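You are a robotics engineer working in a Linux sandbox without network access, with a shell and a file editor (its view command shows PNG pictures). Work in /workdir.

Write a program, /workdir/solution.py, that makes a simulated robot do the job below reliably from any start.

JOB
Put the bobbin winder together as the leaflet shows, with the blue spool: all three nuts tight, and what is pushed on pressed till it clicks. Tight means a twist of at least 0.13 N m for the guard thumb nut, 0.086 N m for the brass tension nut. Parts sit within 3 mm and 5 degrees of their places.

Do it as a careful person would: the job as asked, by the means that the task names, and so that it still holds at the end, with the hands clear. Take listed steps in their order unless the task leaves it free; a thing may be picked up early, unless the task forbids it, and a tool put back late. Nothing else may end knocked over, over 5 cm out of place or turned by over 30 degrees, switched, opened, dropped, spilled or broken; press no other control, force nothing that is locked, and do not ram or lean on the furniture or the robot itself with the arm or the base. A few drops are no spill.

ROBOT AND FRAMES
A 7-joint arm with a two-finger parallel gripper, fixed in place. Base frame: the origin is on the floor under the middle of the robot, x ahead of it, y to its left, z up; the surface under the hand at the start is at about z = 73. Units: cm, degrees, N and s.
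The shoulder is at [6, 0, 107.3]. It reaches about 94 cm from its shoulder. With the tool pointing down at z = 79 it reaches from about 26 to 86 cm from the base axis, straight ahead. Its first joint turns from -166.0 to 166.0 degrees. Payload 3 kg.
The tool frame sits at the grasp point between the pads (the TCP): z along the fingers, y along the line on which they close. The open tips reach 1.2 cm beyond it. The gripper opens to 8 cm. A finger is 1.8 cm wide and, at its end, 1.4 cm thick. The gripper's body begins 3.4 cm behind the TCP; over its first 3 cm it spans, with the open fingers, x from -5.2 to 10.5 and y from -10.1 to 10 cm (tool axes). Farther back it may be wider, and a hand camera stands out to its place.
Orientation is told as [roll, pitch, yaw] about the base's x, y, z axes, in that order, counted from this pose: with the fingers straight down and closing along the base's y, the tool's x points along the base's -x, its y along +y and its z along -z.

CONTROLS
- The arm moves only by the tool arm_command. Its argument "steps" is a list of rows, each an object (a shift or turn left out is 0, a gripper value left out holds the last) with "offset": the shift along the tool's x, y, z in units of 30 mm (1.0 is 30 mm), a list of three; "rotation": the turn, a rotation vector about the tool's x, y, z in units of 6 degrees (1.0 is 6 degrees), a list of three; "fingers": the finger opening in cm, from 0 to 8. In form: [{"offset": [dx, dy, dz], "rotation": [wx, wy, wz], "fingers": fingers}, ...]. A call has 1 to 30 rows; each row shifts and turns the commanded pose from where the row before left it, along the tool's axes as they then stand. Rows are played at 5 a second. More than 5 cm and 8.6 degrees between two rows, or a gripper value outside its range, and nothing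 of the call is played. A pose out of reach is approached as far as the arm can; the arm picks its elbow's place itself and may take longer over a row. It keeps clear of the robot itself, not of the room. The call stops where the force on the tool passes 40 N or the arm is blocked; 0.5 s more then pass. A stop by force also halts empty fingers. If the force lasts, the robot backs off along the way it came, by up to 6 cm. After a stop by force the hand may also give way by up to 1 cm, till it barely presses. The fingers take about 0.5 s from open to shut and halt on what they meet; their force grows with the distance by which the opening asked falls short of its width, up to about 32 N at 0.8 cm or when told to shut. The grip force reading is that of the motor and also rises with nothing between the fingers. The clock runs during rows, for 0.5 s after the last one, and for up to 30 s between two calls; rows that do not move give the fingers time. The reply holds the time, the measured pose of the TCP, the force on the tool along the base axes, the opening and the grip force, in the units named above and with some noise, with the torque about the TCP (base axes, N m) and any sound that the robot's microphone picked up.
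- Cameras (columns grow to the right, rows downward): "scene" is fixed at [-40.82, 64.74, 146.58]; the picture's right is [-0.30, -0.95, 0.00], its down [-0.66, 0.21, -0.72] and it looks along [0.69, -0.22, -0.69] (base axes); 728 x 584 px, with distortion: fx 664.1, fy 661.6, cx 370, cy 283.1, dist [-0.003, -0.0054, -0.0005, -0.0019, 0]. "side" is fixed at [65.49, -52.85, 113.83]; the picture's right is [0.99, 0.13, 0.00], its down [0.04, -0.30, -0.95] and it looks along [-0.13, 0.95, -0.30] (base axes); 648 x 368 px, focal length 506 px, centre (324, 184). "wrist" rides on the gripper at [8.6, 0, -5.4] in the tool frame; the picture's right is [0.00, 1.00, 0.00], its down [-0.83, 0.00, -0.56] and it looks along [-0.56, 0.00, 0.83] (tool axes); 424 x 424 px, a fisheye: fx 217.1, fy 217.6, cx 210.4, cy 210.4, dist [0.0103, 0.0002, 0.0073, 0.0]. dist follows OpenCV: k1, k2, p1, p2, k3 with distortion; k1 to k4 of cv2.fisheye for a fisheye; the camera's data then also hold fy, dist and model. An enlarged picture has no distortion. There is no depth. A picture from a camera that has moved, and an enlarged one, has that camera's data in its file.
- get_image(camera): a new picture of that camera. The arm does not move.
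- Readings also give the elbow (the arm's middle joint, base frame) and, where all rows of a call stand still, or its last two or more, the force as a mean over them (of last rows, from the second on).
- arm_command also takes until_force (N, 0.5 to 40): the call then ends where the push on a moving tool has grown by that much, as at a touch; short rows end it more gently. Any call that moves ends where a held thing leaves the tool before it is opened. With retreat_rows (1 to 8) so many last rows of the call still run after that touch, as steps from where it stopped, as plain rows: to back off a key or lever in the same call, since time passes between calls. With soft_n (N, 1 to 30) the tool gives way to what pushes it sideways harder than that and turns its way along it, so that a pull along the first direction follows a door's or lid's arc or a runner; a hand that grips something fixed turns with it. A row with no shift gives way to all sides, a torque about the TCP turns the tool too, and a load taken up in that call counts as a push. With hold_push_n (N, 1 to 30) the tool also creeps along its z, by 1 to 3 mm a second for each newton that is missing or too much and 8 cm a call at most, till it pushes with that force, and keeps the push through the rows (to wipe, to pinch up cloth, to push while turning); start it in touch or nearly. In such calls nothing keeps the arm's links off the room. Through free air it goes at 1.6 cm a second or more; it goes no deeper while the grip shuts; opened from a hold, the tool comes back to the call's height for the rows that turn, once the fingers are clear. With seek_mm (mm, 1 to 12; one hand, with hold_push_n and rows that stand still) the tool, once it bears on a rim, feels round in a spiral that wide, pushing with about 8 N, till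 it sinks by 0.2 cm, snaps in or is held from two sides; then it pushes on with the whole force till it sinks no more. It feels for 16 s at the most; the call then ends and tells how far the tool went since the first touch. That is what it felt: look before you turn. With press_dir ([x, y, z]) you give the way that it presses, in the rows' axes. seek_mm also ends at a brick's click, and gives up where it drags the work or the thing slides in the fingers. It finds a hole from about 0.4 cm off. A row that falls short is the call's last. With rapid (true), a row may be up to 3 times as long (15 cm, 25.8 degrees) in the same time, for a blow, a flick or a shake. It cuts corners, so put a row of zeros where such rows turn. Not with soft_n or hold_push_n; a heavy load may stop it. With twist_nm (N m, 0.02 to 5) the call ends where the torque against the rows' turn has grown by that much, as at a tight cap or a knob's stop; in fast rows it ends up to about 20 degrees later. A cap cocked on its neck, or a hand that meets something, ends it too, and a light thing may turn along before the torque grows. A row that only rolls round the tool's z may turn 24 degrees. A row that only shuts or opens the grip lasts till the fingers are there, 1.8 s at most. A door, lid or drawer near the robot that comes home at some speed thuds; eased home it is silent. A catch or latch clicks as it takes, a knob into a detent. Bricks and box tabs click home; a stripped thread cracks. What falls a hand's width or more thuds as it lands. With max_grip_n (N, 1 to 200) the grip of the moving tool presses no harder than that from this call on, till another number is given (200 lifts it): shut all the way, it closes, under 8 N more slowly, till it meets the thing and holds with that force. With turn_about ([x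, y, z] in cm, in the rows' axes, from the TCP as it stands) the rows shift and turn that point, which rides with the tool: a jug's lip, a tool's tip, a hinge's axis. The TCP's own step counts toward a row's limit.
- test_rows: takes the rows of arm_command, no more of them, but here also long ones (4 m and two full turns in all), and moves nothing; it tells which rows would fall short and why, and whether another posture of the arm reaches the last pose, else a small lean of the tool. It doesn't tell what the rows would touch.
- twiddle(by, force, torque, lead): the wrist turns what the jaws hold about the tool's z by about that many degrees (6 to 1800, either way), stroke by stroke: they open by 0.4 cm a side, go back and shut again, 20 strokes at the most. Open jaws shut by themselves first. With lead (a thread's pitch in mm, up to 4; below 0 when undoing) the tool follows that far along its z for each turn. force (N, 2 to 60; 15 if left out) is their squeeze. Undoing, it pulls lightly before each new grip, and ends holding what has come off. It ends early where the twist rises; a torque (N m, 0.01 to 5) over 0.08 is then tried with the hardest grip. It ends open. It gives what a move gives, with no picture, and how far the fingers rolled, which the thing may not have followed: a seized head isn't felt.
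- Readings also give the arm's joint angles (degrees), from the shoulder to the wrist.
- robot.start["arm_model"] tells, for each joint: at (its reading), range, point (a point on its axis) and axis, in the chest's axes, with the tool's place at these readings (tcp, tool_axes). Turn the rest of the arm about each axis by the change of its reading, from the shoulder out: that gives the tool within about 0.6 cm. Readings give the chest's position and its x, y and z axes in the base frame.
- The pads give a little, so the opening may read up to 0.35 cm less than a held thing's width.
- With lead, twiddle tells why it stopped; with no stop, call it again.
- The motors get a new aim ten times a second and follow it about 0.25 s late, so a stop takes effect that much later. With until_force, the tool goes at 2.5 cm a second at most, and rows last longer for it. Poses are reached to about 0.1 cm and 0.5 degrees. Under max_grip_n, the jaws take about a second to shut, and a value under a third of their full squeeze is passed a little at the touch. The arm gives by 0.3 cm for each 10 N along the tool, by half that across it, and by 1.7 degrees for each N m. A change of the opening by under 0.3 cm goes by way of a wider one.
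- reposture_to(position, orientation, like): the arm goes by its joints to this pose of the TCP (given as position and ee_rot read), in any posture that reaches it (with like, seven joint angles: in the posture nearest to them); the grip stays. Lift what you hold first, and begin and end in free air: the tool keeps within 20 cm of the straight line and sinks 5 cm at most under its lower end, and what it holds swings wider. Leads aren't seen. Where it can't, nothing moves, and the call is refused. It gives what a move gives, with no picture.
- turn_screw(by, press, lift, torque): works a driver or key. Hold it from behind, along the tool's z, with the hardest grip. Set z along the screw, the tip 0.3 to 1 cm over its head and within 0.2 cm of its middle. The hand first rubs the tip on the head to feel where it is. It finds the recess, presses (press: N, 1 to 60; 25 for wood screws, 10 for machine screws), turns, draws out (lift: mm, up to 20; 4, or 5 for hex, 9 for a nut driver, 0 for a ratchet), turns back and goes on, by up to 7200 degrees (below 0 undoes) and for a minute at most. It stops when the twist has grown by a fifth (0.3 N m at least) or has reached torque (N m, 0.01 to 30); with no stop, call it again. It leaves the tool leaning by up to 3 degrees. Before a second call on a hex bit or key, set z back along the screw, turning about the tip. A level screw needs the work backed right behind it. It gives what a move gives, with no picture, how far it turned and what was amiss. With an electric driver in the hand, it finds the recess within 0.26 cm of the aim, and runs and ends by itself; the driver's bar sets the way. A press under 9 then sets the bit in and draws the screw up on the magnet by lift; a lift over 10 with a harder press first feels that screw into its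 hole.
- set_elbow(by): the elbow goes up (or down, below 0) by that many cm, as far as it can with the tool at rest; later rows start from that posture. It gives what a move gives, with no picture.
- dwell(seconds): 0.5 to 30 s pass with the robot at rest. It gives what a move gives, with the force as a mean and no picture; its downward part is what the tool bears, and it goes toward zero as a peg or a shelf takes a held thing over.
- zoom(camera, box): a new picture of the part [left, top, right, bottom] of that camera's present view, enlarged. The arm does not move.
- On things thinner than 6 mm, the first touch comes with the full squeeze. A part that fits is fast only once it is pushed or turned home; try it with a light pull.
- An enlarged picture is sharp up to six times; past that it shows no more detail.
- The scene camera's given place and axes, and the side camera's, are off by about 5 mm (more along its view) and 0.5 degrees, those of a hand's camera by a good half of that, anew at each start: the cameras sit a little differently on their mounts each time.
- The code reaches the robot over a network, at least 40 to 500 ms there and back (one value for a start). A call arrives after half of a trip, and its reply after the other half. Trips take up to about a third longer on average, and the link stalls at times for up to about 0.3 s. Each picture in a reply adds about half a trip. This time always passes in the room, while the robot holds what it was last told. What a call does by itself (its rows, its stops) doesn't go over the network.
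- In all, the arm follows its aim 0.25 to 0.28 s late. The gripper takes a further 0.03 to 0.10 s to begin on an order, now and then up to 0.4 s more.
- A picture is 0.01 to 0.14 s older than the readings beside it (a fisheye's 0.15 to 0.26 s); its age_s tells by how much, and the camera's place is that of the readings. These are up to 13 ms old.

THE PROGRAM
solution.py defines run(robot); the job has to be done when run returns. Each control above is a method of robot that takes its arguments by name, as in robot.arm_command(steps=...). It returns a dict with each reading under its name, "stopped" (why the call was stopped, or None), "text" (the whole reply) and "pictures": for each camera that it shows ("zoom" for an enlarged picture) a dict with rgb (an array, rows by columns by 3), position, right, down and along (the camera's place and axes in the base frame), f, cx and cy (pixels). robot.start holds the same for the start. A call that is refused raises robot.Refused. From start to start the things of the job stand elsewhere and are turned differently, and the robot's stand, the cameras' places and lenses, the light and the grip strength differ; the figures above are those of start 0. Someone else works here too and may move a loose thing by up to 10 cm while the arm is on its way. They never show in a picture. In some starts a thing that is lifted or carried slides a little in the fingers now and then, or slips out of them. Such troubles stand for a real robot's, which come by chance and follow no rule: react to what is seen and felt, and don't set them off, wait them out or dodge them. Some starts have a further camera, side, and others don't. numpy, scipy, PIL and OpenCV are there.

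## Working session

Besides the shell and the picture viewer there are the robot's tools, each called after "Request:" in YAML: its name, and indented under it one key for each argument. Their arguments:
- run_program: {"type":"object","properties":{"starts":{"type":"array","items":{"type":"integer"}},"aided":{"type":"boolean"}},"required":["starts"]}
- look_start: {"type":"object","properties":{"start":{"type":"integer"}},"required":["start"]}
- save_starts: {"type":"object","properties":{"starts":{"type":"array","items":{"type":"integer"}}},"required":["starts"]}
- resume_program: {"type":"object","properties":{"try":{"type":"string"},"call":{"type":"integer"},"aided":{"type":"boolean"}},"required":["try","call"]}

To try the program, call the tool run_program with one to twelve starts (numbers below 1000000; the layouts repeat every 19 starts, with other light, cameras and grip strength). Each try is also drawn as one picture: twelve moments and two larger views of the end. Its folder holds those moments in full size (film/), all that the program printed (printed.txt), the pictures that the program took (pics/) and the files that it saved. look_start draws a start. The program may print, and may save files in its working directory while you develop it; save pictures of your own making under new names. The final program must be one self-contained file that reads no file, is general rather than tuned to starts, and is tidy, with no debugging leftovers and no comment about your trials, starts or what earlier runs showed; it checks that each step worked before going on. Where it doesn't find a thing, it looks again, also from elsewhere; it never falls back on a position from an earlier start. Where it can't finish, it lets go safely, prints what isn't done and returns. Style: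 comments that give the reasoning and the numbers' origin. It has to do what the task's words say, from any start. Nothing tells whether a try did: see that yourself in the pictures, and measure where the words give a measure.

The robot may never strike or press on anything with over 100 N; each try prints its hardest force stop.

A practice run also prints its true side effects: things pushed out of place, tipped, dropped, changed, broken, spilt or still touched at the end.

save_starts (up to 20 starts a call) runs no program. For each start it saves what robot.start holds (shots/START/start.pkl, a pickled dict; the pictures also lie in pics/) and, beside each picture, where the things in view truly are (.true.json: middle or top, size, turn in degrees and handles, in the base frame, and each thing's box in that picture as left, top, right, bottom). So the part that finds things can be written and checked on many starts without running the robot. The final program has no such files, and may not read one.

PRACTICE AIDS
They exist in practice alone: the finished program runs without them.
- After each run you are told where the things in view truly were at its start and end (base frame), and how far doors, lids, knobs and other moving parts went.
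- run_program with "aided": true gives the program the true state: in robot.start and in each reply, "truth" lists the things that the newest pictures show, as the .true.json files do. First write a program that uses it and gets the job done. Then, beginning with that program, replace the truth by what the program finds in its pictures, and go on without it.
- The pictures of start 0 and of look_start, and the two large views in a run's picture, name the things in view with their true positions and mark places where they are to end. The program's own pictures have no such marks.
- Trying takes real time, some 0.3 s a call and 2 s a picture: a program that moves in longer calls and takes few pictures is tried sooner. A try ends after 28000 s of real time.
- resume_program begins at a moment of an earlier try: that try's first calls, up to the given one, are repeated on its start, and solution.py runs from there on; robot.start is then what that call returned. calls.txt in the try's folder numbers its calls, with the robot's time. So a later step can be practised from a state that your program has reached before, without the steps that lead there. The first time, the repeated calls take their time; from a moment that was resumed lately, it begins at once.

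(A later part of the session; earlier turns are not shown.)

```bash
cd /workdir; ls runs | tail -30; wc -l src/*.py; cat dev/build.sh; cat dev/hooks.py; cat dev/dropper.py
```

```text
018_start14
018_start2
018_start4
018_start5
018_start6
018_start7
018_start8
019_start12
019_start2
019_start5
019_start7
019_start8
020_start1
020_start10
020_start11
020_start13
020_start14
020_start6
020_start9
021_start6
022_start0
023_start11
023_start13
023_start23
023_start34
023_start35
023_start36
023_start37
023_start6
rooms
   123 src/a_geometry.py
   149 src/b_shapes.py
   270 src/c_vision.py
   153 src/d_things.py
   174 src/e_arm.py
   141 src/f_room.py
   108 src/g_search.py
   280 src/h_parts.py
   330 src/i_plans.py
   220 src/j_scout.py
   262 src/k_hands.py
   236 src/l_job.py
  2446 total
#!/bin/bash
# usage: build.sh [extra files...]
cd /workdir; cat src/*.py "$@" > solution.py; python3 -m py_compile solution.py && wc -l solution.py


# ---- development hooks (not in the final program) ----
import pickle, time, os, sys
from PIL import Image
np.set_printoptions(precision=2, suppress=True, linewidth=200)
_T0 = time.time()
def log(*a):
    with open('log.txt', 'a') as f: f.write(' '.join(str(round(x, 2)) if isinstance(x, float) else str(x) for x in a) + '\n')
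_N = [0]
def _wrap_arm():
    call0, look0, init0 = Arm.command, Arm.look, Arm.__init__
    def init(self, robot):
        init0(self, robot)
        pickle.dump({k: v for k, v in robot.start.items() if k != 'pictures'} | {'pictures': {'wrist': robot.start['pictures'].get('wrist')}}, open('start.pkl', 'wb'))
    def call(self, rows, **a):
        stopped = call0(self, rows, **a); r = self.reading; a = dict(steps=rows, **a); control = 'mv'
        _N[0] += 1
        known = ('t', 'position', 'ee_rot', 'ft_force', 'wrist_torque', 'finger_gap', 'grip_force', 'joint angles', 'elbow', 'chest', 'joints allow')
        extra = [l for l in r['text'].split('\n') if not l.startswith(tuple(k + (':' if k not in ('chest', 'joints allow') else '') for k in known))]
        b = {k: (len(v) if k == 'steps' else (round(v, 2) if isinstance(v, float) else v)) for k, v in a.items()}
        f = [s['fingers'] for s in a.get('steps', []) if 'fingers' in s]
        log('   #%d t=%.0f' % (_N[0], r['t']), control.replace('arm_command', 'mv'), b, ('f=%.2f' % f[0]) if f else '', r['position'], r['ee_rot'], 'F', r['ft_force'], 'gap', r['finger_gap'], r['grip_force'], extra or '')
        return stopped
    def look(self, point, half):
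        box = self.lens.box((self.tool * self.lens.mount).local(point), half)
        r = self.robot.zoom(camera='wrist', box=box); p = r['pictures']['zoom']
        _N[0] += 1
        v = View(p, self.lens, self.gap); v.n = _N[0]
        os.makedirs('v', exist_ok=True)
        pickle.dump(dict(p, rgb=cv2.imencode('.png', p['rgb'])[1], gap=self.gap, point=np.array(point), half=half, truth=r.get('truth'), tag=TAG[0], wood=self.lens.wood,
                         error=(self.lens.error.p, self.lens.error.R), given=(self.lens.given.p, self.lens.given.R)), open('v/%04d.pkl' % _N[0], 'wb'))
        log('   #%d look' % _N[0], TAG[0], np.array(point), half)
        return v
    reaches0 = Arm.reaches
    def reaches(self, poses):
        _N[0] += 1; r = reaches0(self, poses); log('   #%d test' % _N[0], r, poses[-1].p); return r
    Arm.command, Arm.look, Arm.__init__, Arm.reaches = call, look, init, reaches
TAG = ['']
_wrap_arm()

def desc(p): return '%s tilt %.1f yaw %.1f' % (np.round(p.p, 2), p.tilt, p.yaw)
def save_room(room, name='room'):
    P = lambda p: None if p is None else (p.p, p.R)
    pickle.dump(dict(n=_N[0], level=room.level, table=P(room.table), leaflet=P(room.leaflet), body=P(room.body), boards=[P(b) for b in room.boards],
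                     loose=[(t.kind.name, P(t.pose), t.lost) for t in room.loose], mounted=[(t.kind.name, P(t.pose)) for t in room.mounted]), open(name + '.pkl', 'wb'))
def save_state(f, done):
    log('STEP', done, STEPS[done].kind.name, 'call', _N[0], 't', f.arm.reading['t'], 'cpu', time.process_time())
    save_room(f.room, 'room%d' % done)
    L = f.arm.lens
    pickle.dump(dict(given=(L.given.p, L.given.R), error=(L.error.p, L.error.R), wood=L.wood, data=L.data, side=L.side, facing=f.facing, rounds=f.rounds), open('lens.pkl', 'wb'))

# ---- drop injection (development only) ----
_rng = np.random.default_rng(int(os.getcwd().split('start')[-1]) + 1000)
_drops = collections.Counter()
_go0 = Scout.go
def _go(self, goal, fingers=None, rest=3):
    th = self.held
    if th is not None and _drops[th] < 1 and id(th) not in _spared:
        if _rng.random() < DROP_P.get(th.kind.name, 0.5):
            legs = self.route(goal)
            if legs:
                poses = legs[0] + legs[1] + legs[2]
                k = int(_rng.integers(1, len(poses)))
                _drops[th] += 1
                self.arm.follow(poses[:k + 3], self.arm.gap + 1.5, 0, max(0, k - 1))
                self.arm.follow([], 0.0, rest=3)
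                log('NOTE injected drop', th.kind.name, poses[k].p, 'body frame', self.room.body.local(poses[k].p), 'gap', self.arm.gap)
                raise Stuck('injected drop')
        _spared.add(id(th))
    return _go0(self, goal, fingers, rest)
_spared = set(); DROP_P = {}
Scout.go = _go
_do0 = Fitter.do
def _do(self, step):
    try:
        _do0(self, step)
    except Stuck as why:
        log('NOTE FAILED STEP', step.kind.name, why); print('FAILED', step.kind.name, why)
        thing = next(t for t in self.room.loose if t.kind is step.kind and (t.lost or sum(u.kind is step.kind and u.lost for u in self.room.loose) == 0))
        thing.pose = self.room.body * step.seat; self.room.fix(thing, step)
        if step.kind.name in ('drive wheel', 'spool pin', 'wheel guard', 'motor pulley', 'felt pad', 'blue spool'): raise
Fitter.do = _do
```

```bash
cd /workdir; cat src/l_job.py
```

```text
# ----------------------------------------------------------------------------------------------
# The job.
# ----------------------------------------------------------------------------------------------

PITCH = 0.1         # the nuts' lead: they sink 0.62 cm in 6.2 turns
ATTEMPTS = 14       # for each step, counting the times that a part is set down for a better grip


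class Fitter(Hands):

    def press(self, home):
        """Pushes harder and harder till the part clicks; the snaps take 3 to 14 N. Returns the last push."""
        last = 0.0
        for force in (4.0, 7.0, 10.0, 13.0, 16.0, 20.0):
            for _ in range(4):
                if self.arm.clicked:
                    return last
                before, last = self.height(home), force
                self.push(home, force, soft_n=2.0)
                if before - self.height(home) < 0.12:
                    break
        return last

    def free_twists(self, nut, home):
        """The ends of the widest turn that the hand has room for over a nut."""
        hand = np.vstack([HAND, finger_skin(nut.kind.width + RELEASE) - 0.3 * Z])
        twists = np.arange(-100, 191, 10)
        free = [self.room.clearance(self.over(nut, home, twist, 0.0)(hand), [nut], 0.5) > 0.25 for twist in twists]
        runs = [[twist for twist, _ in run] for room, run in itertools.groupby(zip(twists, free), lambda t: t[1]) if room]
        widest = max(runs, key=len, default=[0])
        if widest[-1] - widest[0] < 80:
            raise Stuck('there is no room to turn the nut')
        return widest[0], widest[-1]

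    @staticmethod
    def over(nut, home, twist, height):
        return hand_pose(home(Z * (height + nut.kind.tips + TIP)), azimuth(home.p) + twist)

    def screw(self, nut, home, torque):
        """Runs a nut down stroke by stroke, with the hand centred on the stud, and tightens it."""
        arm, (last, first) = self.arm, self.free_twists(nut, home)
        height = max(0.0, home.local(nut.pose.p)[2] - 0.1)

        def twist():
            return wrap(arm.tool.yaw - 180 - azimuth(home.p), (first + last) / 2)

        def regrip():
            arm.follow([], nut.kind.width + RELEASE, rest=1)
            arm.line(self.over(nut, home, twist(), height))
            arm.roll(twist() - first)
            self.ease(self.over(nut, home, first, height), rest=1)
            arm.follow([], 0.0, rest=1)
            if abs(arm.gap - nut.kind.width) > 0.55:
                raise Stuck('the nut is not on its stud')

        turned = 0.0
        while turned < 10 * 360:
            regrip()
            stopped = arm.roll(first - last, twist_nm=0.05)
            log('STROKE', turned, twist(), height, arm.reading['wrist_torque'], stopped)
            turned += max(first - twist(), 30.0)
            height = max(0.0, height - PITCH * (first - twist()) / 360)
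            if stopped and twist() - last < 80:
                regrip()
            if stopped and self.tighten(torque):
                break
        else:
            raise Stuck('the nut does not get tight')
        arm.follow([], nut.kind.width + RELEASE, rest=2)

    def tighten(self, torque):
        """Turns on in steps of 5 degrees, each worth about 0.04 N m, till the wrist has felt well over the
        torque asked for. One reading scatters by 0.04 N m, so means are taken. Weak fingers slip before
        that, and then the hardest that they turned counts. Says False if the nut still runs free."""
        felt, hardest = [], 0.0
        while len(felt) < (16 if hardest > 0.05 else 10) and hardest < torque + 0.07:
            self.arm.roll(5.0)
            felt.append(self.arm.reading['wrist_torque'][2])
            hardest = max(hardest, sum(felt[-3:]) / 3)
        log('TIGHTEN', felt)
        return hardest >= torque + 0.07 or np.convolve(felt, np.ones(5) / 5).max() > torque + 0.02

    def see_seat(self, thing, step, home):
        """How far a part that was let go stands above its seat. Raises Stuck if it isn't on its pin at all."""
        shape = thing.shape
        TAG[0] = 'seat'
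        view = self.look(home(shape.middle), shape.size + 1.2, [thing])
        starts = [home.shifted(home.axis * height) for height in np.arange(0, step.depth + step.short + 0.2, 0.3)]
        mark, pose = best_fit([view], shape, starts, (0.03, 0.03, 1.0, 1e-3, 1e-3, 20.0), 0.2)
        log('SEAT', thing.kind.name, home.local(pose.p), wrap(pose.yaw - home.yaw), mark)
        thing.pose, thing.lost = pose, mark < SEEN or home.local(pose.p)[2] < -0.25     # that is the part under it
        if thing.lost:
            raise Stuck(f'the {thing.kind.name} is not on its pin')
        return home.local(pose.p)[2]

    def see_closely(self, thing, height, half, starts, freedom):
        """Measures a part on the winder from two sides, by pictures round the point at a height on its
        axis. Returns their agreement."""
        point, views = thing.pose(Z * height), []
        for twist in (0, 90):
            self.face(point, 18.0, twist, skip=[thing])
            TAG[0] = 'close'
            views.append(self.look(point, half, [thing]))
        thing.pose = best_fit(views, thing.shape, starts, freedom, 0.2)[1]
        log('NOTE close', thing.kind.name, desc(thing.pose), [round(agreement([v], thing.shape, thing.pose)[0], 2) for v in views])
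        return min(agreement([view], thing.shape, thing.pose)[0] for view in views)

    def seek_on_pin(self, thing, step):
        """A part that is lost near its pin may have fallen onto it, where the search takes it for a fitting."""
        last, home, length = thing.pose, self.room.body * step.seat, step.depth + step.short
        starts = [home.shifted(Z * height) for height in np.arange(0, length, 0.3)]
        starts += [starts[-1].turned(15 * heading(a)) for a in range(0, 360, 60)]       # cocked on the pin's tip
        thing.pose = home
        with contextlib.suppress(NoRoom):
            mark = self.see_closely(thing, thing.shape.middle[2] + length / 2, thing.shape.size + length / 2 + 0.5,
                                    starts, (0.1, 0.1, 1.0, 3.0, 3.0, 20.0))
            thing.lost = mark < SEEN or thing.pose.p[2] < home.p[2] - 0.25
        if thing.lost:
            thing.pose = last

    def square(self, post, home, tool):
        """Turns the post in its hole till its eye faces as the leaflet shows. `tool` is where it was let go."""
        arm = self.arm
        for tries_left in (3, 2, 1, 0):
            self.see_closely(post, 3.3, 2.5, [post.pose.turned(Z * by) for by in (0, -6, 6)], (0.1, 0.1, 0.1, 1e-3, 1e-3, 20.0))
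            wrong = wrap(post.pose.yaw - self.room.body.yaw, 0.0, 180.0)
            log('NOTE post off by', wrong)
            if abs(wrong) < 2.0 or not tries_left:
                return
            self.go(tool.shifted(Z * 4.5), post.width + 1.6)
            self.ease(tool, rest=1)
            arm.follow([], 0.0, rest=1)
            arm.line(arm.aim.turned(-Z * wrong, home.p), twist_nm=0.2, rest=2)
            self.push(home, 4.0, 4, soft_n=2.0)
            arm.follow([], post.width + RELEASE, rest=2)
            self.ease(tool.shifted(Z * 4.5), 1.5)
            post.pose = post.pose.turned(-Z * wrong)

    def mount(self, step):
        arm, thing = self.arm, self.held
        arm.clicked = False
        home = self.thread(seat(self.room, step), 0.0 if step.short else -0.3)
        if not step.clicks and (step.torque or self.height(home) > 0.25):
            self.push(home, 4.0, soft_n=2.0)
        self.let_go(self.press(home) if step.clicks else 0.0)
        if step.torque:
            self.screw(thing, home, step.torque)
        tool, home = arm.aim, home * Pose(-Z * step.short)
        self.ease(tool.shifted(Z * 4.5), 1.5, rest=4)
        if abs(self.see_seat(thing, step, home)) > 0.2:
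            raise Stuck(f'the {thing.kind.name} is not down on its seat')
        if thing.shape is POST:
            self.square(thing, home, tool)
        if thing.shape is SPOOL_PIN:    # three parts go over its tip, 9 cm up, so its lean matters
            self.see_closely(thing, 4.7, 5.0, [thing.pose], (0.3, 0.3, 0.1, 3.0, 3.0, 1e-3))
        if step.clicks and not arm.clicked:
            if thing.kind.reversible:   # it slid home without a snap, which it only has at its foot
                thing.pose, thing.either_way = thing.flipped(), False
            raise Stuck(f'the {thing.kind.name} did not click')
        self.room.fix(thing, step)

    def within_range(self, move):
        """Whether the robot itself finds the poses of a move."""
        legs = self.route(move.tool.shifted(Z * 10))
        onward = arc(move.tool.shifted(Z * 10), move.there.shifted(Z * 8))
        return legs is not None and self.arm.reaches([*sum(legs, []), move.tool]) and \
            self.arm.reaches([*sum(legs, [])[3::4], *onward[3::4], move.there])

    def seated(self, thing, step):
        """Whether a part that left the fingers early has slid home by itself."""
        home = self.room.body * step.seat
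        tilt = min(thing.pose.tilt, 180 - thing.pose.tilt) if thing.kind.reversible else thing.pose.tilt
        return (norm(thing.middle - home(thing.shape.middle)) < 0.2 and tilt < 3.0
                and (thing.kind.symmetry != 1 or abs(wrap(thing.pose.yaw - home.yaw)) < 3.0))

    def do(self, step):
        regripped = baffled = False
        for attempts_left in range(ATTEMPTS)[::-1]:
            try:
                for thing in self.room.loose:
                    if (thing.kind is step.kind and thing.lost and thing.pose is not None
                            and norm(flat(thing.middle - self.room.body(step.seat.p))) < 8.0):
                        self.seek_on_pin(thing, step)
                thing = self.find(step.kind)
                if not step.clicks and not step.torque and self.seated(thing, step):
                    return self.room.fix(thing, step)
                move = best_move(self.room, thing, step, regripped, self.within_range)
                if move is None:
                    if baffled:
                        self.nudge(thing)
                    baffled, thing.lost = True, True        # so that it is looked at afresh
                    raise Stuck(f'there is no way to take the {step.kind.name} as it lies')
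                log('MOVE', step.kind.name, desc(move.pose), 'r', radius(move.pose.p), move.grip.way.band, tuple(move.grip)[1:], move.place and desc(move.place.pose))
                self.pick(thing, move)
                if move.place is None:
                    return self.mount(step)
                self.set_down(move.place, move.grip.rough)
                regripped, thing.lost = True, move.grip.rough
            except Stuck as why:
                log('STUCK', why)
                self.recover()
                if isinstance(why, Missing) or not attempts_left:
                    raise
        raise Stuck(f'the {step.kind.name} never came to lie so that it could be fitted')

    def recover(self):
        """Leaves the hand empty and off the work after an attempt that failed."""
        arm, thing = self.arm, self.held
        arm.follow([], rest=3)
        if self.dropped():
            self.let_go()
            thing.lost, thing.either_way = True, thing.kind.reversible
        elif thing:
            self.put_aside()
        elif arm.reading['grip_force'] > 5.0:
            arm.follow([], arm.gap + 1.0, rest=2)

    def park(self):
        """Takes the hand up and back from the table."""
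        direction = azimuth(self.arm.tool.p)
        self.go(hand_pose(flat(SHOULDER) + 50 * heading(direction) + Z * (self.room.level + 32), direction), 8.0)


def run(robot):
    fitter, done = Fitter(robot), 0
    try:
        fitter.survey()
        for step in STEPS:
            save_state(fitter, done)
            fitter.do(step)
            done += 1
        print('The bobbin winder is put together.')
    except Stuck as why:
        print(f'Stopped because {why}. Not fitted: ' + ', '.join(step.kind.name for step in STEPS[done:]) + '.')
    with contextlib.suppress(Stuck):
        fitter.park()
```

```bash
cd /workdir; cat src/a_geometry.py src/b_shapes.py src/d_things.py
```

```text
import collections
import contextlib
import functools
import itertools

import cv2
import numpy as np
from scipy.optimize import linear_sum_assignment
from scipy.spatial.transform import Rotation

cv2.setNumThreads(1)

# ----------------------------------------------------------------------------------------------
# Geometry. Lengths are in cm and angles in degrees throughout.
# ----------------------------------------------------------------------------------------------

X, Y, Z = np.eye(3)
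SHOULDER = np.array([6.0, 0.0, 107.3])
TOOL_DOWN = np.diag([-1.0, 1.0, -1.0])      # the tool's axes at roll = pitch = yaw = 0


def norm(v):
    return float(np.linalg.norm(v))


def unit(v):
    return np.asarray(v, float) / max(norm(v), 1e-12)


def flat(v):
    return np.asarray(v, float) * (1, 1, 0)


def heading(angle):
    return np.array([np.cos(np.radians(angle)), np.sin(np.radians(angle)), 0.0])


def bearing(v):
    return float(np.degrees(np.arctan2(v[1], v[0])))


def wrap(angle, middle=0.0, period=360.0):
    return (angle - middle + period / 2) % period - period / 2 + middle


def angle_between(a, b):
    return float(np.degrees(np.arccos(np.clip(unit(a) @ unit(b), -1, 1))))


def cross(a, b):
    """np.cross along the last axis, without its overhead."""
    return a[..., [1, 2, 0]] * b[..., [2, 0, 1]] - a[..., [2, 0, 1]] * b[..., [1, 2, 0]]


def turn(vector):
    """The rotation matrix of a rotation vector."""
    return cv2.Rodrigues(np.radians(np.asarray(vector, float)))[0]


def turn_vector(matrix):
    return Rotation.from_matrix(matrix).as_rotvec(degrees=True)


def swing(a, b):
    """The shortest rotation that takes direction a to direction b."""
    axis = cross(unit(a), unit(b))
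    if norm(axis) < 1e-9:
        axis = cross(unit(a), X if abs(unit(a)[0]) < 0.9 else Y)
    return turn(unit(axis) * angle_between(a, b))


def azimuth(point):
    """The direction in which a point lies from the shoulder."""
    return bearing(point - SHOULDER)


def radius(point):
    return norm(flat(point - SHOULDER))


class Pose:
    """A place p and axes R; pose * pose chains two frames and pose(points) carries points out."""

    def __init__(self, p=(0, 0, 0), R=np.eye(3)):
        self.p, self.R = np.array(p, float), np.array(R, float)

    def __call__(self, points):
        return np.asarray(points, float) @ self.R.T + self.p

    def __mul__(self, other):
        return Pose(self(other.p), self.R @ other.R)

    def local(self, points):
        return (np.asarray(points, float) - self.p) @ self.R

    def inverse(self):
        return Pose(-self.p @ self.R, self.R.T)

    def shifted(self, by):
        return Pose(self.p + by, self.R)

    def turned(self, vector, about=None):
        """This pose turned by a rotation vector (outer axes) about a point, by default its own."""
        about, R = self.p if about is None else about, turn(vector)
        return Pose(about + R @ (self.p - about), R @ self.R)

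    @property
    def axis(self):
        return self.R[:, 2]

    @property
    def tilt(self):
        return angle_between(self.axis, Z)

    @property
    def yaw(self):
        return bearing(self.R[:, 0])


def standing(p, yaw=0.0):
    return Pose(p, turn(Z * yaw))


class Shape:
    """A thing's form in its own frame, z up: round pieces, boxes and the holes in their faces.

    pieces: (x, y, bottom, top, radius at the bottom, radius at the top)
    boxes:  (x, y, bottom, top, half length, half width)
    holes:  (x, y, z, radius, +1 in an upper face or -1 in a lower one)
    loop:   (z, radius, the wire's radius) of a wire ring that stands on the axis, in the xz plane
    """

    def __init__(self, pieces=(), boxes=(), holes=(), loop=None, spacing=0.16):
        self.pieces = np.array(pieces, float).reshape(-1, 6)
        self.boxes = np.array(boxes, float).reshape(-1, 6)
        self.holes = np.array(holes, float).reshape(-1, 5)
        self.bounds, self.wire = self.pieces, None
        if loop:        # it hides next to nothing, but it is in the hand's way like a round piece
            z, r, thickness = loop
            points, tangents = circle(0, 0, 0, r, spacing / 2)
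            self.wire = points[:, [0, 2, 1]] + Z * z, tangents[:, [0, 2, 1]], thickness
            self.bounds = np.vstack([self.pieces, (0, 0, z - r - thickness, z + r + thickness, r, r)])
        solids = np.vstack([self.bounds, self.boxes])
        self.bottom, self.top = solids[:, 2].min(), solids[:, 3].max()
        self.radius = max([np.hypot(x, y) + max(a, b) for x, y, _, _, a, b in self.pieces]
                          + [np.hypot(abs(x) + a, abs(y) + b) for x, y, _, _, a, b in self.boxes])
        self.middle = Z * (self.bottom + self.top) / 2
        self.squat = self.top - self.bottom < 2.8 * self.radius
        self.size = float(np.hypot(self.radius, (self.top - self.bottom) / 2))

        ring = np.array([heading(a) for a in range(0, 360, 18)])
        hulls = [np.vstack([(x, y, z0) + r0 * ring, (x, y, z1) + r1 * ring]) for x, y, z0, z1, r0, r1 in self.pieces]
        hulls += [np.array(list(itertools.product((x - a, x + a), (y - b, y + b), (z0, z1))))
                  for x, y, z0, z1, a, b in self.boxes]
        hulls += [self.wire[0]] if loop else []
        self.corners, self.splits = np.vstack(hulls), np.cumsum([len(hull) for hull in hulls[:-1]], dtype=int)

        rims = {(x, y, z, r) for x, y, z0, z1, r0, r1 in self.pieces for z, r in ((z0, r0), (z1, r1))}
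        lines = [(*circle(*rim, spacing), 0) for rim in sorted(rims)]
        lines += [(*circle(x, y, z, r, spacing / 2), side) for x, y, z, r, side in self.holes]
        lines += [(*box_edges(*box, 3 * spacing), 0) for box in self.boxes]
        self.points = np.vstack([line[0] for line in lines])
        self.tangents = np.vstack([line[1] for line in lines])
        self.sides = np.concatenate([np.full(len(line[0]), line[2]) for line in lines])

        # The flanks' outlines depend on the eye, so only their heights and radii are laid out here.
        flanks = []
        for x, y, z0, z1, r0, r1 in self.pieces:
            count = int((z1 - z0) / spacing)
            flanks += [(x, y, z0 + s * (z1 - z0), r0 + s * (r1 - r0), (r1 - r0) / (z1 - z0), side)
                       for s in (np.arange(count) + 0.5) / max(count, 1) for side in (-1, 1)]
        self.flanks = np.array(flanks).reshape(-1, 6)

    def edges(self, eye):
        """Points and tangents of the lines that an eye (in this frame) sees."""
        x, y, z, r, slope, side = self.flanks.T
        dx, dy = eye[0] - x, eye[1] - y
        grazing = (r + slope * (eye[2] - z)) / np.maximum(np.hypot(dx, dy), 1e-6)
        a = np.arctan2(dy, dx) + side * np.arccos(np.clip(grazing, -1, 1))
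        outline = np.stack([x + r * np.cos(a), y + r * np.sin(a), z], 1)
        along = np.stack([slope * np.cos(a), slope * np.sin(a), np.ones_like(a)], 1)
        keep = np.abs(grazing) < 1
        facing = self.sides * (eye[2] - self.points[:, 2]) >= 0
        points = np.vstack([self.points[facing], outline[keep]])
        tangents = np.vstack([self.tangents[facing], along[keep]])
        if self.wire:
            middle, along, thickness = self.wire
            aside = cross(along, eye - middle)
            aside *= thickness / np.linalg.norm(aside, axis=1, keepdims=True)
            points, tangents = np.vstack([points, middle + aside, middle - aside]), np.vstack([tangents, along, along])
        seen = ~self.hides(points, eye)
        return points[seen], tangents[seen]

    def hides(self, points, eye, grow=-0.012):
        """Which points this shape hides from the eye; shrunk a little, it spares its own surface."""
        ray = eye - points
        ray = np.where(np.abs(ray) < 1e-9, 1e-9, ray)
        hidden = np.zeros(len(points), bool)

        def slab(k, low, high):
            a, b = (low - points[:, k:k + 1]) / ray[:, k:k + 1], (high - points[:, k:k + 1]) / ray[:, k:k + 1]
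            return np.minimum(a, b), np.maximum(a, b)

        if len(self.pieces):
            x, y, z0, z1, r0, r1 = self.pieces.T
            enter, leave = slab(2, z0 - grow / 4, z1 + grow / 4)
            enter, leave = np.maximum(enter, 0), np.minimum(leave, 1)
            dx, dy, u, v = points[:, :1] - x, points[:, 1:2] - y, ray[:, :1], ray[:, 1:2]
            t = np.clip(-(dx * u + dy * v) / (u * u + v * v), enter, leave)
            r = r0 + (r1 - r0) * np.clip((points[:, 2:] + t * ray[:, 2:] - z0) / (z1 - z0), 0, 1)
            hidden |= ((enter < leave) & (np.hypot(dx + t * u, dy + t * v) < r + grow)).any(1)
        if len(self.boxes):
            x, y, z0, z1, a, b = self.boxes.T
            spans = [slab(0, x - a - grow, x + a + grow), slab(1, y - b - grow, y + b + grow),
                     slab(2, z0 - grow, z1 + grow)]
            enter = np.maximum(np.max([s[0] for s in spans], 0), 0)
            hidden |= (enter < np.minimum(np.min([s[1] for s in spans], 0), 1)).any(1)
        return hidden

    def distance(self, points):
        """How far points (in this frame) are outside the shape; below 0 inside it."""
        px, py, pz = (points[..., k, None] for k in range(3))
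        nearest = np.full(points.shape[:-1], np.inf)
        if len(self.bounds):
            x, y, z0, z1, r0, r1 = self.bounds.T
            out = [np.hypot(px - x, py - y) - np.maximum(r0, r1), np.maximum(z0 - pz, pz - z1)]
            nearest = np.minimum(nearest, corner_distance(out).min(-1))
        if len(self.boxes):
            x, y, z0, z1, a, b = self.boxes.T
            out = [np.abs(px - x) - a, np.abs(py - y) - b, np.maximum(z0 - pz, pz - z1)]
            nearest = np.minimum(nearest, corner_distance(out).min(-1))
        return nearest

    def lowest(self, pose):
        """The height of the shape's lowest point at a pose."""
        return float(pose(np.vstack([self.corners, self.points[self.sides != 0]]))[:, 2].min())


def corner_distance(outside):
    """The distance from a solid, given how far a point is outside each of its square faces."""
    worst = np.maximum.reduce(outside)
    return np.where(worst > 0, np.sqrt(sum(np.maximum(d, 0) ** 2 for d in outside)), worst)


def circle(x, y, z, r, spacing):
    a = np.linspace(0, 2 * np.pi, max(10, int(2 * np.pi * r / spacing)), endpoint=False)
    return (np.stack([x + r * np.cos(a), y + r * np.sin(a), np.full_like(a, z)], 1),
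            np.stack([-np.sin(a), np.cos(a), np.zeros_like(a)], 1))


def box_edges(x, y, z0, z1, a, b, spacing):
    middle, half = np.array([x, y, (z0 + z1) / 2]), np.array([a, b, (z1 - z0) / 2])
    points, tangents = [], []
    for k, s, t in itertools.product(range(3), (-1, 1), (-1, 1)):
        count = max(1, int(2 * half[k] / spacing))
        edge = np.tile(np.roll([0.0, s, t], k), (count, 1))
        edge[:, k] = (2 * np.arange(count) + 1) / count - 1
        points.append(middle + edge * half)
        tangents.append(np.tile(np.eye(3)[k], (count, 1)))
    return np.vstack(points), np.vstack(tangents)


def lathe(*steps, at=(0.0, 0.0), start=0.0):
    """Round pieces stacked on each other; a step is (top, radius) or (top, radius, top radius)."""
    tops = [start] + [step[0] for step in steps]
    return [(*at, bottom, step[0], step[1], step[-1]) for bottom, step in zip(tops, steps)]


def bore(r, bottom, top):
    return [(0, 0, top, r, 1), (0, 0, bottom, r, -1)]


# ----------------------------------------------------------------------------------------------
# The things. Their sizes were measured by fitting these shapes to enlarged wrist pictures.
# ----------------------------------------------------------------------------------------------

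TABLE = 73.0                        # the table's height as the task gives it
BODY_SIZE, BODY_HEIGHT = (12.5, 7.0), 4.2

# Places on the body, from the middle of its top; x runs to the right as the leaflet's view from above has it.
SPOOL_BOSS, POST_BOSS, TENSION_STUD = (-8.5, 3.0), (0.5, -4.5), (-6.0, -4.2)
PULLEY_PIN, WHEEL_PIN, KNOB_PIN = (2.5, 3.0), (6.07, 3.0), (7.5, -4.2)
GUARD_STUDS = (0.0, 3.0), (10.2, 3.0)


def stud(top):
    return (top - 0.1, 0.3), (top, 0.3, 0.2)


def pin(top):
    return (top - 0.25, 0.3), (top, 0.3, 0.12)


FITTINGS = dict(
    pieces=(lathe((1.3, 0.9), at=SPOOL_BOSS) + lathe((1.3, 0.9), at=POST_BOSS)
            + lathe(*stud(3.0), at=GUARD_STUDS[0]) + lathe(*stud(3.0), at=GUARD_STUDS[1])
            + lathe((0.2, 0.465), *pin(1.33), at=PULLEY_PIN) + lathe((0.2, 0.57), *pin(1.77), at=WHEEL_PIN)
            + lathe((0.2, 0.59), *pin(1.33), at=KNOB_PIN) + lathe((0.78, 0.9), *stud(4.0), at=TENSION_STUD)),
    holes=[(*SPOOL_BOSS, 1.3, 0.445, 1), (*POST_BOSS, 1.3, 0.445, 1)])
SWITCH = (1.5, -7.25, -2.5, -1.0, 1.1, 0.25)        # on the front wall; the hand has to keep off it
BODY = Shape(**FITTINGS, boxes=[(0, 0, -BODY_HEIGHT, 0, *BODY_SIZE), SWITCH])
# The case's edges are rounded, so exact fits go by the fittings alone.
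BODY_TOP = Shape(**FITTINGS, spacing=0.12)

PULLEY = Shape(lathe((1.2, 1.0)), holes=bore(0.33, 0, 1.2))
WHEEL = Shape(lathe((1.0, 2.45), (2.6, 0.7), *pin(3.9)), holes=[(0, 0, 1.0, 2.1, 1)])
GUARD = Shape(boxes=[(0, 0, 0, 1.9, 6.3, 2.9)],
              holes=[(-5.1, 0, 1.9, 0.365, 1), (5.1, 0, 1.9, 0.365, 1), (0.97, 0, 1.9, 0.83, 1)])
THUMB_NUT = Shape(lathe((0.3, 0.7), (1.3, 1.1)), holes=bore(0.335, 0, 1.3))
POST = Shape(lathe((0.29, 0.19, 0.3), (1.3, 0.3), (3.48, 0.595), start=0.08), loop=(4.17, 0.5, 0.1))
KNOB = Shape(lathe((1.75, 1.38, 1.3)))
BOBBIN = Shape(lathe((0.1, 1.25), (1.0, 0.46), (1.1, 1.25)), holes=bore(0.32, 0, 1.1))
DISC = Shape(lathe((0.28, 1.3), start=0.12), holes=bore(0.36, 0, 0.4))
SPRING = Shape(lathe((1.4, 0.74), start=0.08), holes=bore(0.35, 0, 1.4))
BRASS_NUT = Shape(lathe((0.3, 0.7), (1.3, 1.3)), holes=bore(0.335, 0, 1.3))
SPOOL_PIN = Shape(lathe((0.17, 0.17, 0.27), (1.2, 0.27), (2.06, 0.89), *pin(9.19)))
FELT = Shape(lathe((0.4, 2.0)), holes=bore(0.38, 0, 0.4))
SPOOL = Shape(lathe((0.17, 1.7), (5.03, 1.62), (5.2, 1.7)), holes=bore(0.36, 0, 5.2))
CAP = Shape(lathe((0.3, 1.6), (1.6, 0.8)), holes=bore(0.33, 0, 1.6))
SPIGOTS = POST, SPOOL_PIN            # these stand in a hole; all other parts go over a pin or stud

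TABLE_SIZE = (61.0, 25.0)           # half the table's length, and half the depth of its near part
TABLE_BACK = 14.0                   # how much farther back, beside the leaflet, a part could still be reached
LEAFLET = Shape(boxes=[(0, 0.1, 0, 30.2, 21.0, 0.1)], spacing=0.2)
LEAFLET_LEAN = Pose((0, 0, 0), turn(-30 * X))

# The two boards, from the middle of their tops: the left has shouldered pegs and a socket, the right a socket.
BOARD_SIZE, BOARD_HEIGHT = (13.5, 14.5), 0.8
BOARD = Shape(boxes=[(0, 0, -BOARD_HEIGHT, 0, *BOARD_SIZE)], spacing=0.2)
PEGS, PEG_SHOULDER = [(10.0, -10.5), (4.0, -10.5), (0.0, -1.0)], 0.8
SOCKETS, SOCKET_FLOOR = [(9.0, -1.0), (8.5, 9.0)], 0.2
SOCKET = Shape(lathe((1.4, 1.19)), holes=[(0, 0, 1.4, 0.355, 1)])
BOARDS = [Shape(lathe((1.4, 1.19), at=SOCKETS[0]) + lathe((0.5, 0.26), at=(-2.5, -10.5))
                + [piece for peg in PEGS for piece in lathe((PEG_SHOULDER, 0.7), (1.3, 0.26), at=peg)], BOARD.boxes),
          Shape(lathe((1.4, 1.19), at=SOCKETS[1]), BOARD.boxes)]


TIP, PAD = 1.2, 2.1                 # how far the fingers reach beyond the TCP, and the length of their pads


class Kind:
    """A kind of part. The pads hold it between the heights `band`, where it is `width` across, with the
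    fingertips down to the height `tips`. `symmetry` counts the turns about its axis at which it looks
    the same (0 for a round part), a `reversible` one looks alike at both ends, and `shades` bounds its
    brightness beside the wood's. A part whose band gets out of reach when it falls over has a `rim`
    (band, width, tips) as well."""

    def __init__(self, name, shape, colour, band, width, tips, symmetry=0, reversible=False, shades=(-9, 9), rim=None):
        self.name, self.shape, self.colour, self.shades = name, shape, colour, shades
        self.band, self.width, self.tips = band, width, tips
        self.symmetry, self.reversible = symmetry, reversible
        self.pivot = (max(band[0], tips) + min(band[1], tips + PAD)) / 2      # the middle of what the pads cover
        self.ways = [self, Kind(name, shape, colour, *rim)] if rim else [self]


# The fingertips end about 0.25 cm short of what lies under them, where a part is taken and where it goes.
KINDS = {kind.name: kind for kind in (
    Kind('drive wheel', WHEEL, 'grey', (1.0, 2.6), 1.4, 1.25, rim=((0.0, 1.0), 4.9, -0.3)),
    Kind('motor pulley', PULLEY, 'brass', (0.0, 1.2), 2.0, 0.25, reversible=True),
    Kind('wheel guard', GUARD, 'teal', (0.0, 1.9), 5.8, 0.3, symmetry=1),
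    Kind('thumb nut', THUMB_NUT, 'grey', (0.3, 1.3), 2.25, 0.3, shades=(-9, -0.25)),
    Kind('guide post', POST, 'grey', (1.25, 3.5), 1.2, 1.55, symmetry=2),
    Kind('speed knob', KNOB, 'red', (0.0, 1.75), 2.76, 0.3),
    Kind('bobbin', BOBBIN, 'grey', (0.0, 1.1), 2.5, 0.15, reversible=True),
    Kind('tension disc', DISC, 'grey', (0.0, 0.4), 2.6, -0.3, reversible=True),
    Kind('spring', SPRING, 'grey', (0.0, 1.4), 1.5, 0.25, reversible=True),
    Kind('brass nut', BRASS_NUT, 'brass', (0.3, 1.3), 2.65, 0.3),
    Kind('spool pin', SPOOL_PIN, 'grey', (2.2, 8.9), 0.6, 4.9),
    Kind('felt pad', FELT, 'red', (0.0, 0.4), 4.0, -0.3, reversible=True),
    Kind('blue spool', SPOOL, 'blue', (0.2, 5.0), 3.3, 2.4, reversible=True),
    Kind('spool cap', CAP, 'grey', (0.3, 1.6), 1.6, 0.5, shades=(0.1, 9), rim=((0.0, 0.3), 3.2, -0.6)),
    Kind('green spool', SPOOL, 'green', (0.2, 5.0), 3.3, 2.4, reversible=True))}


class Step:
    """A part's place on the body. It meets its pin, stud or hole at height `entry` and ends at `z`. Where the
    pin would meet the palm, the hand lets go `short` of that, and the part slides down the rest by itself."""

    def __init__(self, name, at, z, entry, clicks=False, torque=0.0, on=None, short=0.0):
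        self.kind, self.seat, self.depth = KINDS[name], Pose((*at, z)), entry - z - short
        self.clicks, self.torque, self.on, self.short = clicks, torque, on, short


# The leaflet's steps in order. The heights are the sums of the sizes above.
STEPS = [
    Step('drive wheel', WHEEL_PIN, 0.2, 1.77),
    Step('motor pulley', PULLEY_PIN, 0.2, 1.33, clicks=True),
    Step('wheel guard', (5.1, 3.0), 0.0, 4.1),
    Step('thumb nut', GUARD_STUDS[0], 1.9, 3.0, torque=0.13),
    Step('thumb nut', GUARD_STUDS[1], 1.9, 3.0, torque=0.13),
    Step('guide post', POST_BOSS, 0.05, 1.3, clicks=True),
    Step('speed knob', KNOB_PIN, 0.2, 1.33, clicks=True),
    Step('bobbin', WHEEL_PIN, 2.8, 4.1, clicks=True, on='drive wheel'),
    Step('tension disc', TENSION_STUD, 0.78, 4.0),
    Step('tension disc', TENSION_STUD, 1.18, 4.0),
    Step('spring', TENSION_STUD, 1.58, 4.0),
    Step('brass nut', TENSION_STUD, 2.98, 4.0, torque=0.086),
    Step('spool pin', SPOOL_BOSS, 0.1, 1.3, clicks=True),
    Step('felt pad', SPOOL_BOSS, 2.3, 9.3, on='spool pin', short=3.3),
    Step('blue spool', SPOOL_BOSS, 2.7, 9.3, on='spool pin'),
    Step('spool cap', SPOOL_BOSS, 7.9, 9.3, clicks=True, on='spool pin'),
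]


class Thing:
    def __init__(self, kind, pose=None):
        self.kind, self.shape, self.pose = kind, kind.shape, pose
        self.lost = pose is None        # then `pose`, if any, is where it was last seen
        self.width = kind.width         # between the pads, as it was last taken
        self.either_way = kind.reversible       # till it turns out which of its ends is the foot

    @property
    def middle(self):
        return self.pose(self.shape.middle)

    def flipped(self):
        return self.pose.turned(180 * self.pose.R[:, 0], self.middle)

    def seen(self, pose):
        """Takes a pose from the pictures. Where they don't tell the ends apart, the last pose does."""
        last, self.pose, self.lost = self.pose, pose, False
        if self.kind.reversible and not self.either_way and pose.axis @ last.axis < 0:
            self.pose = self.flipped()
```

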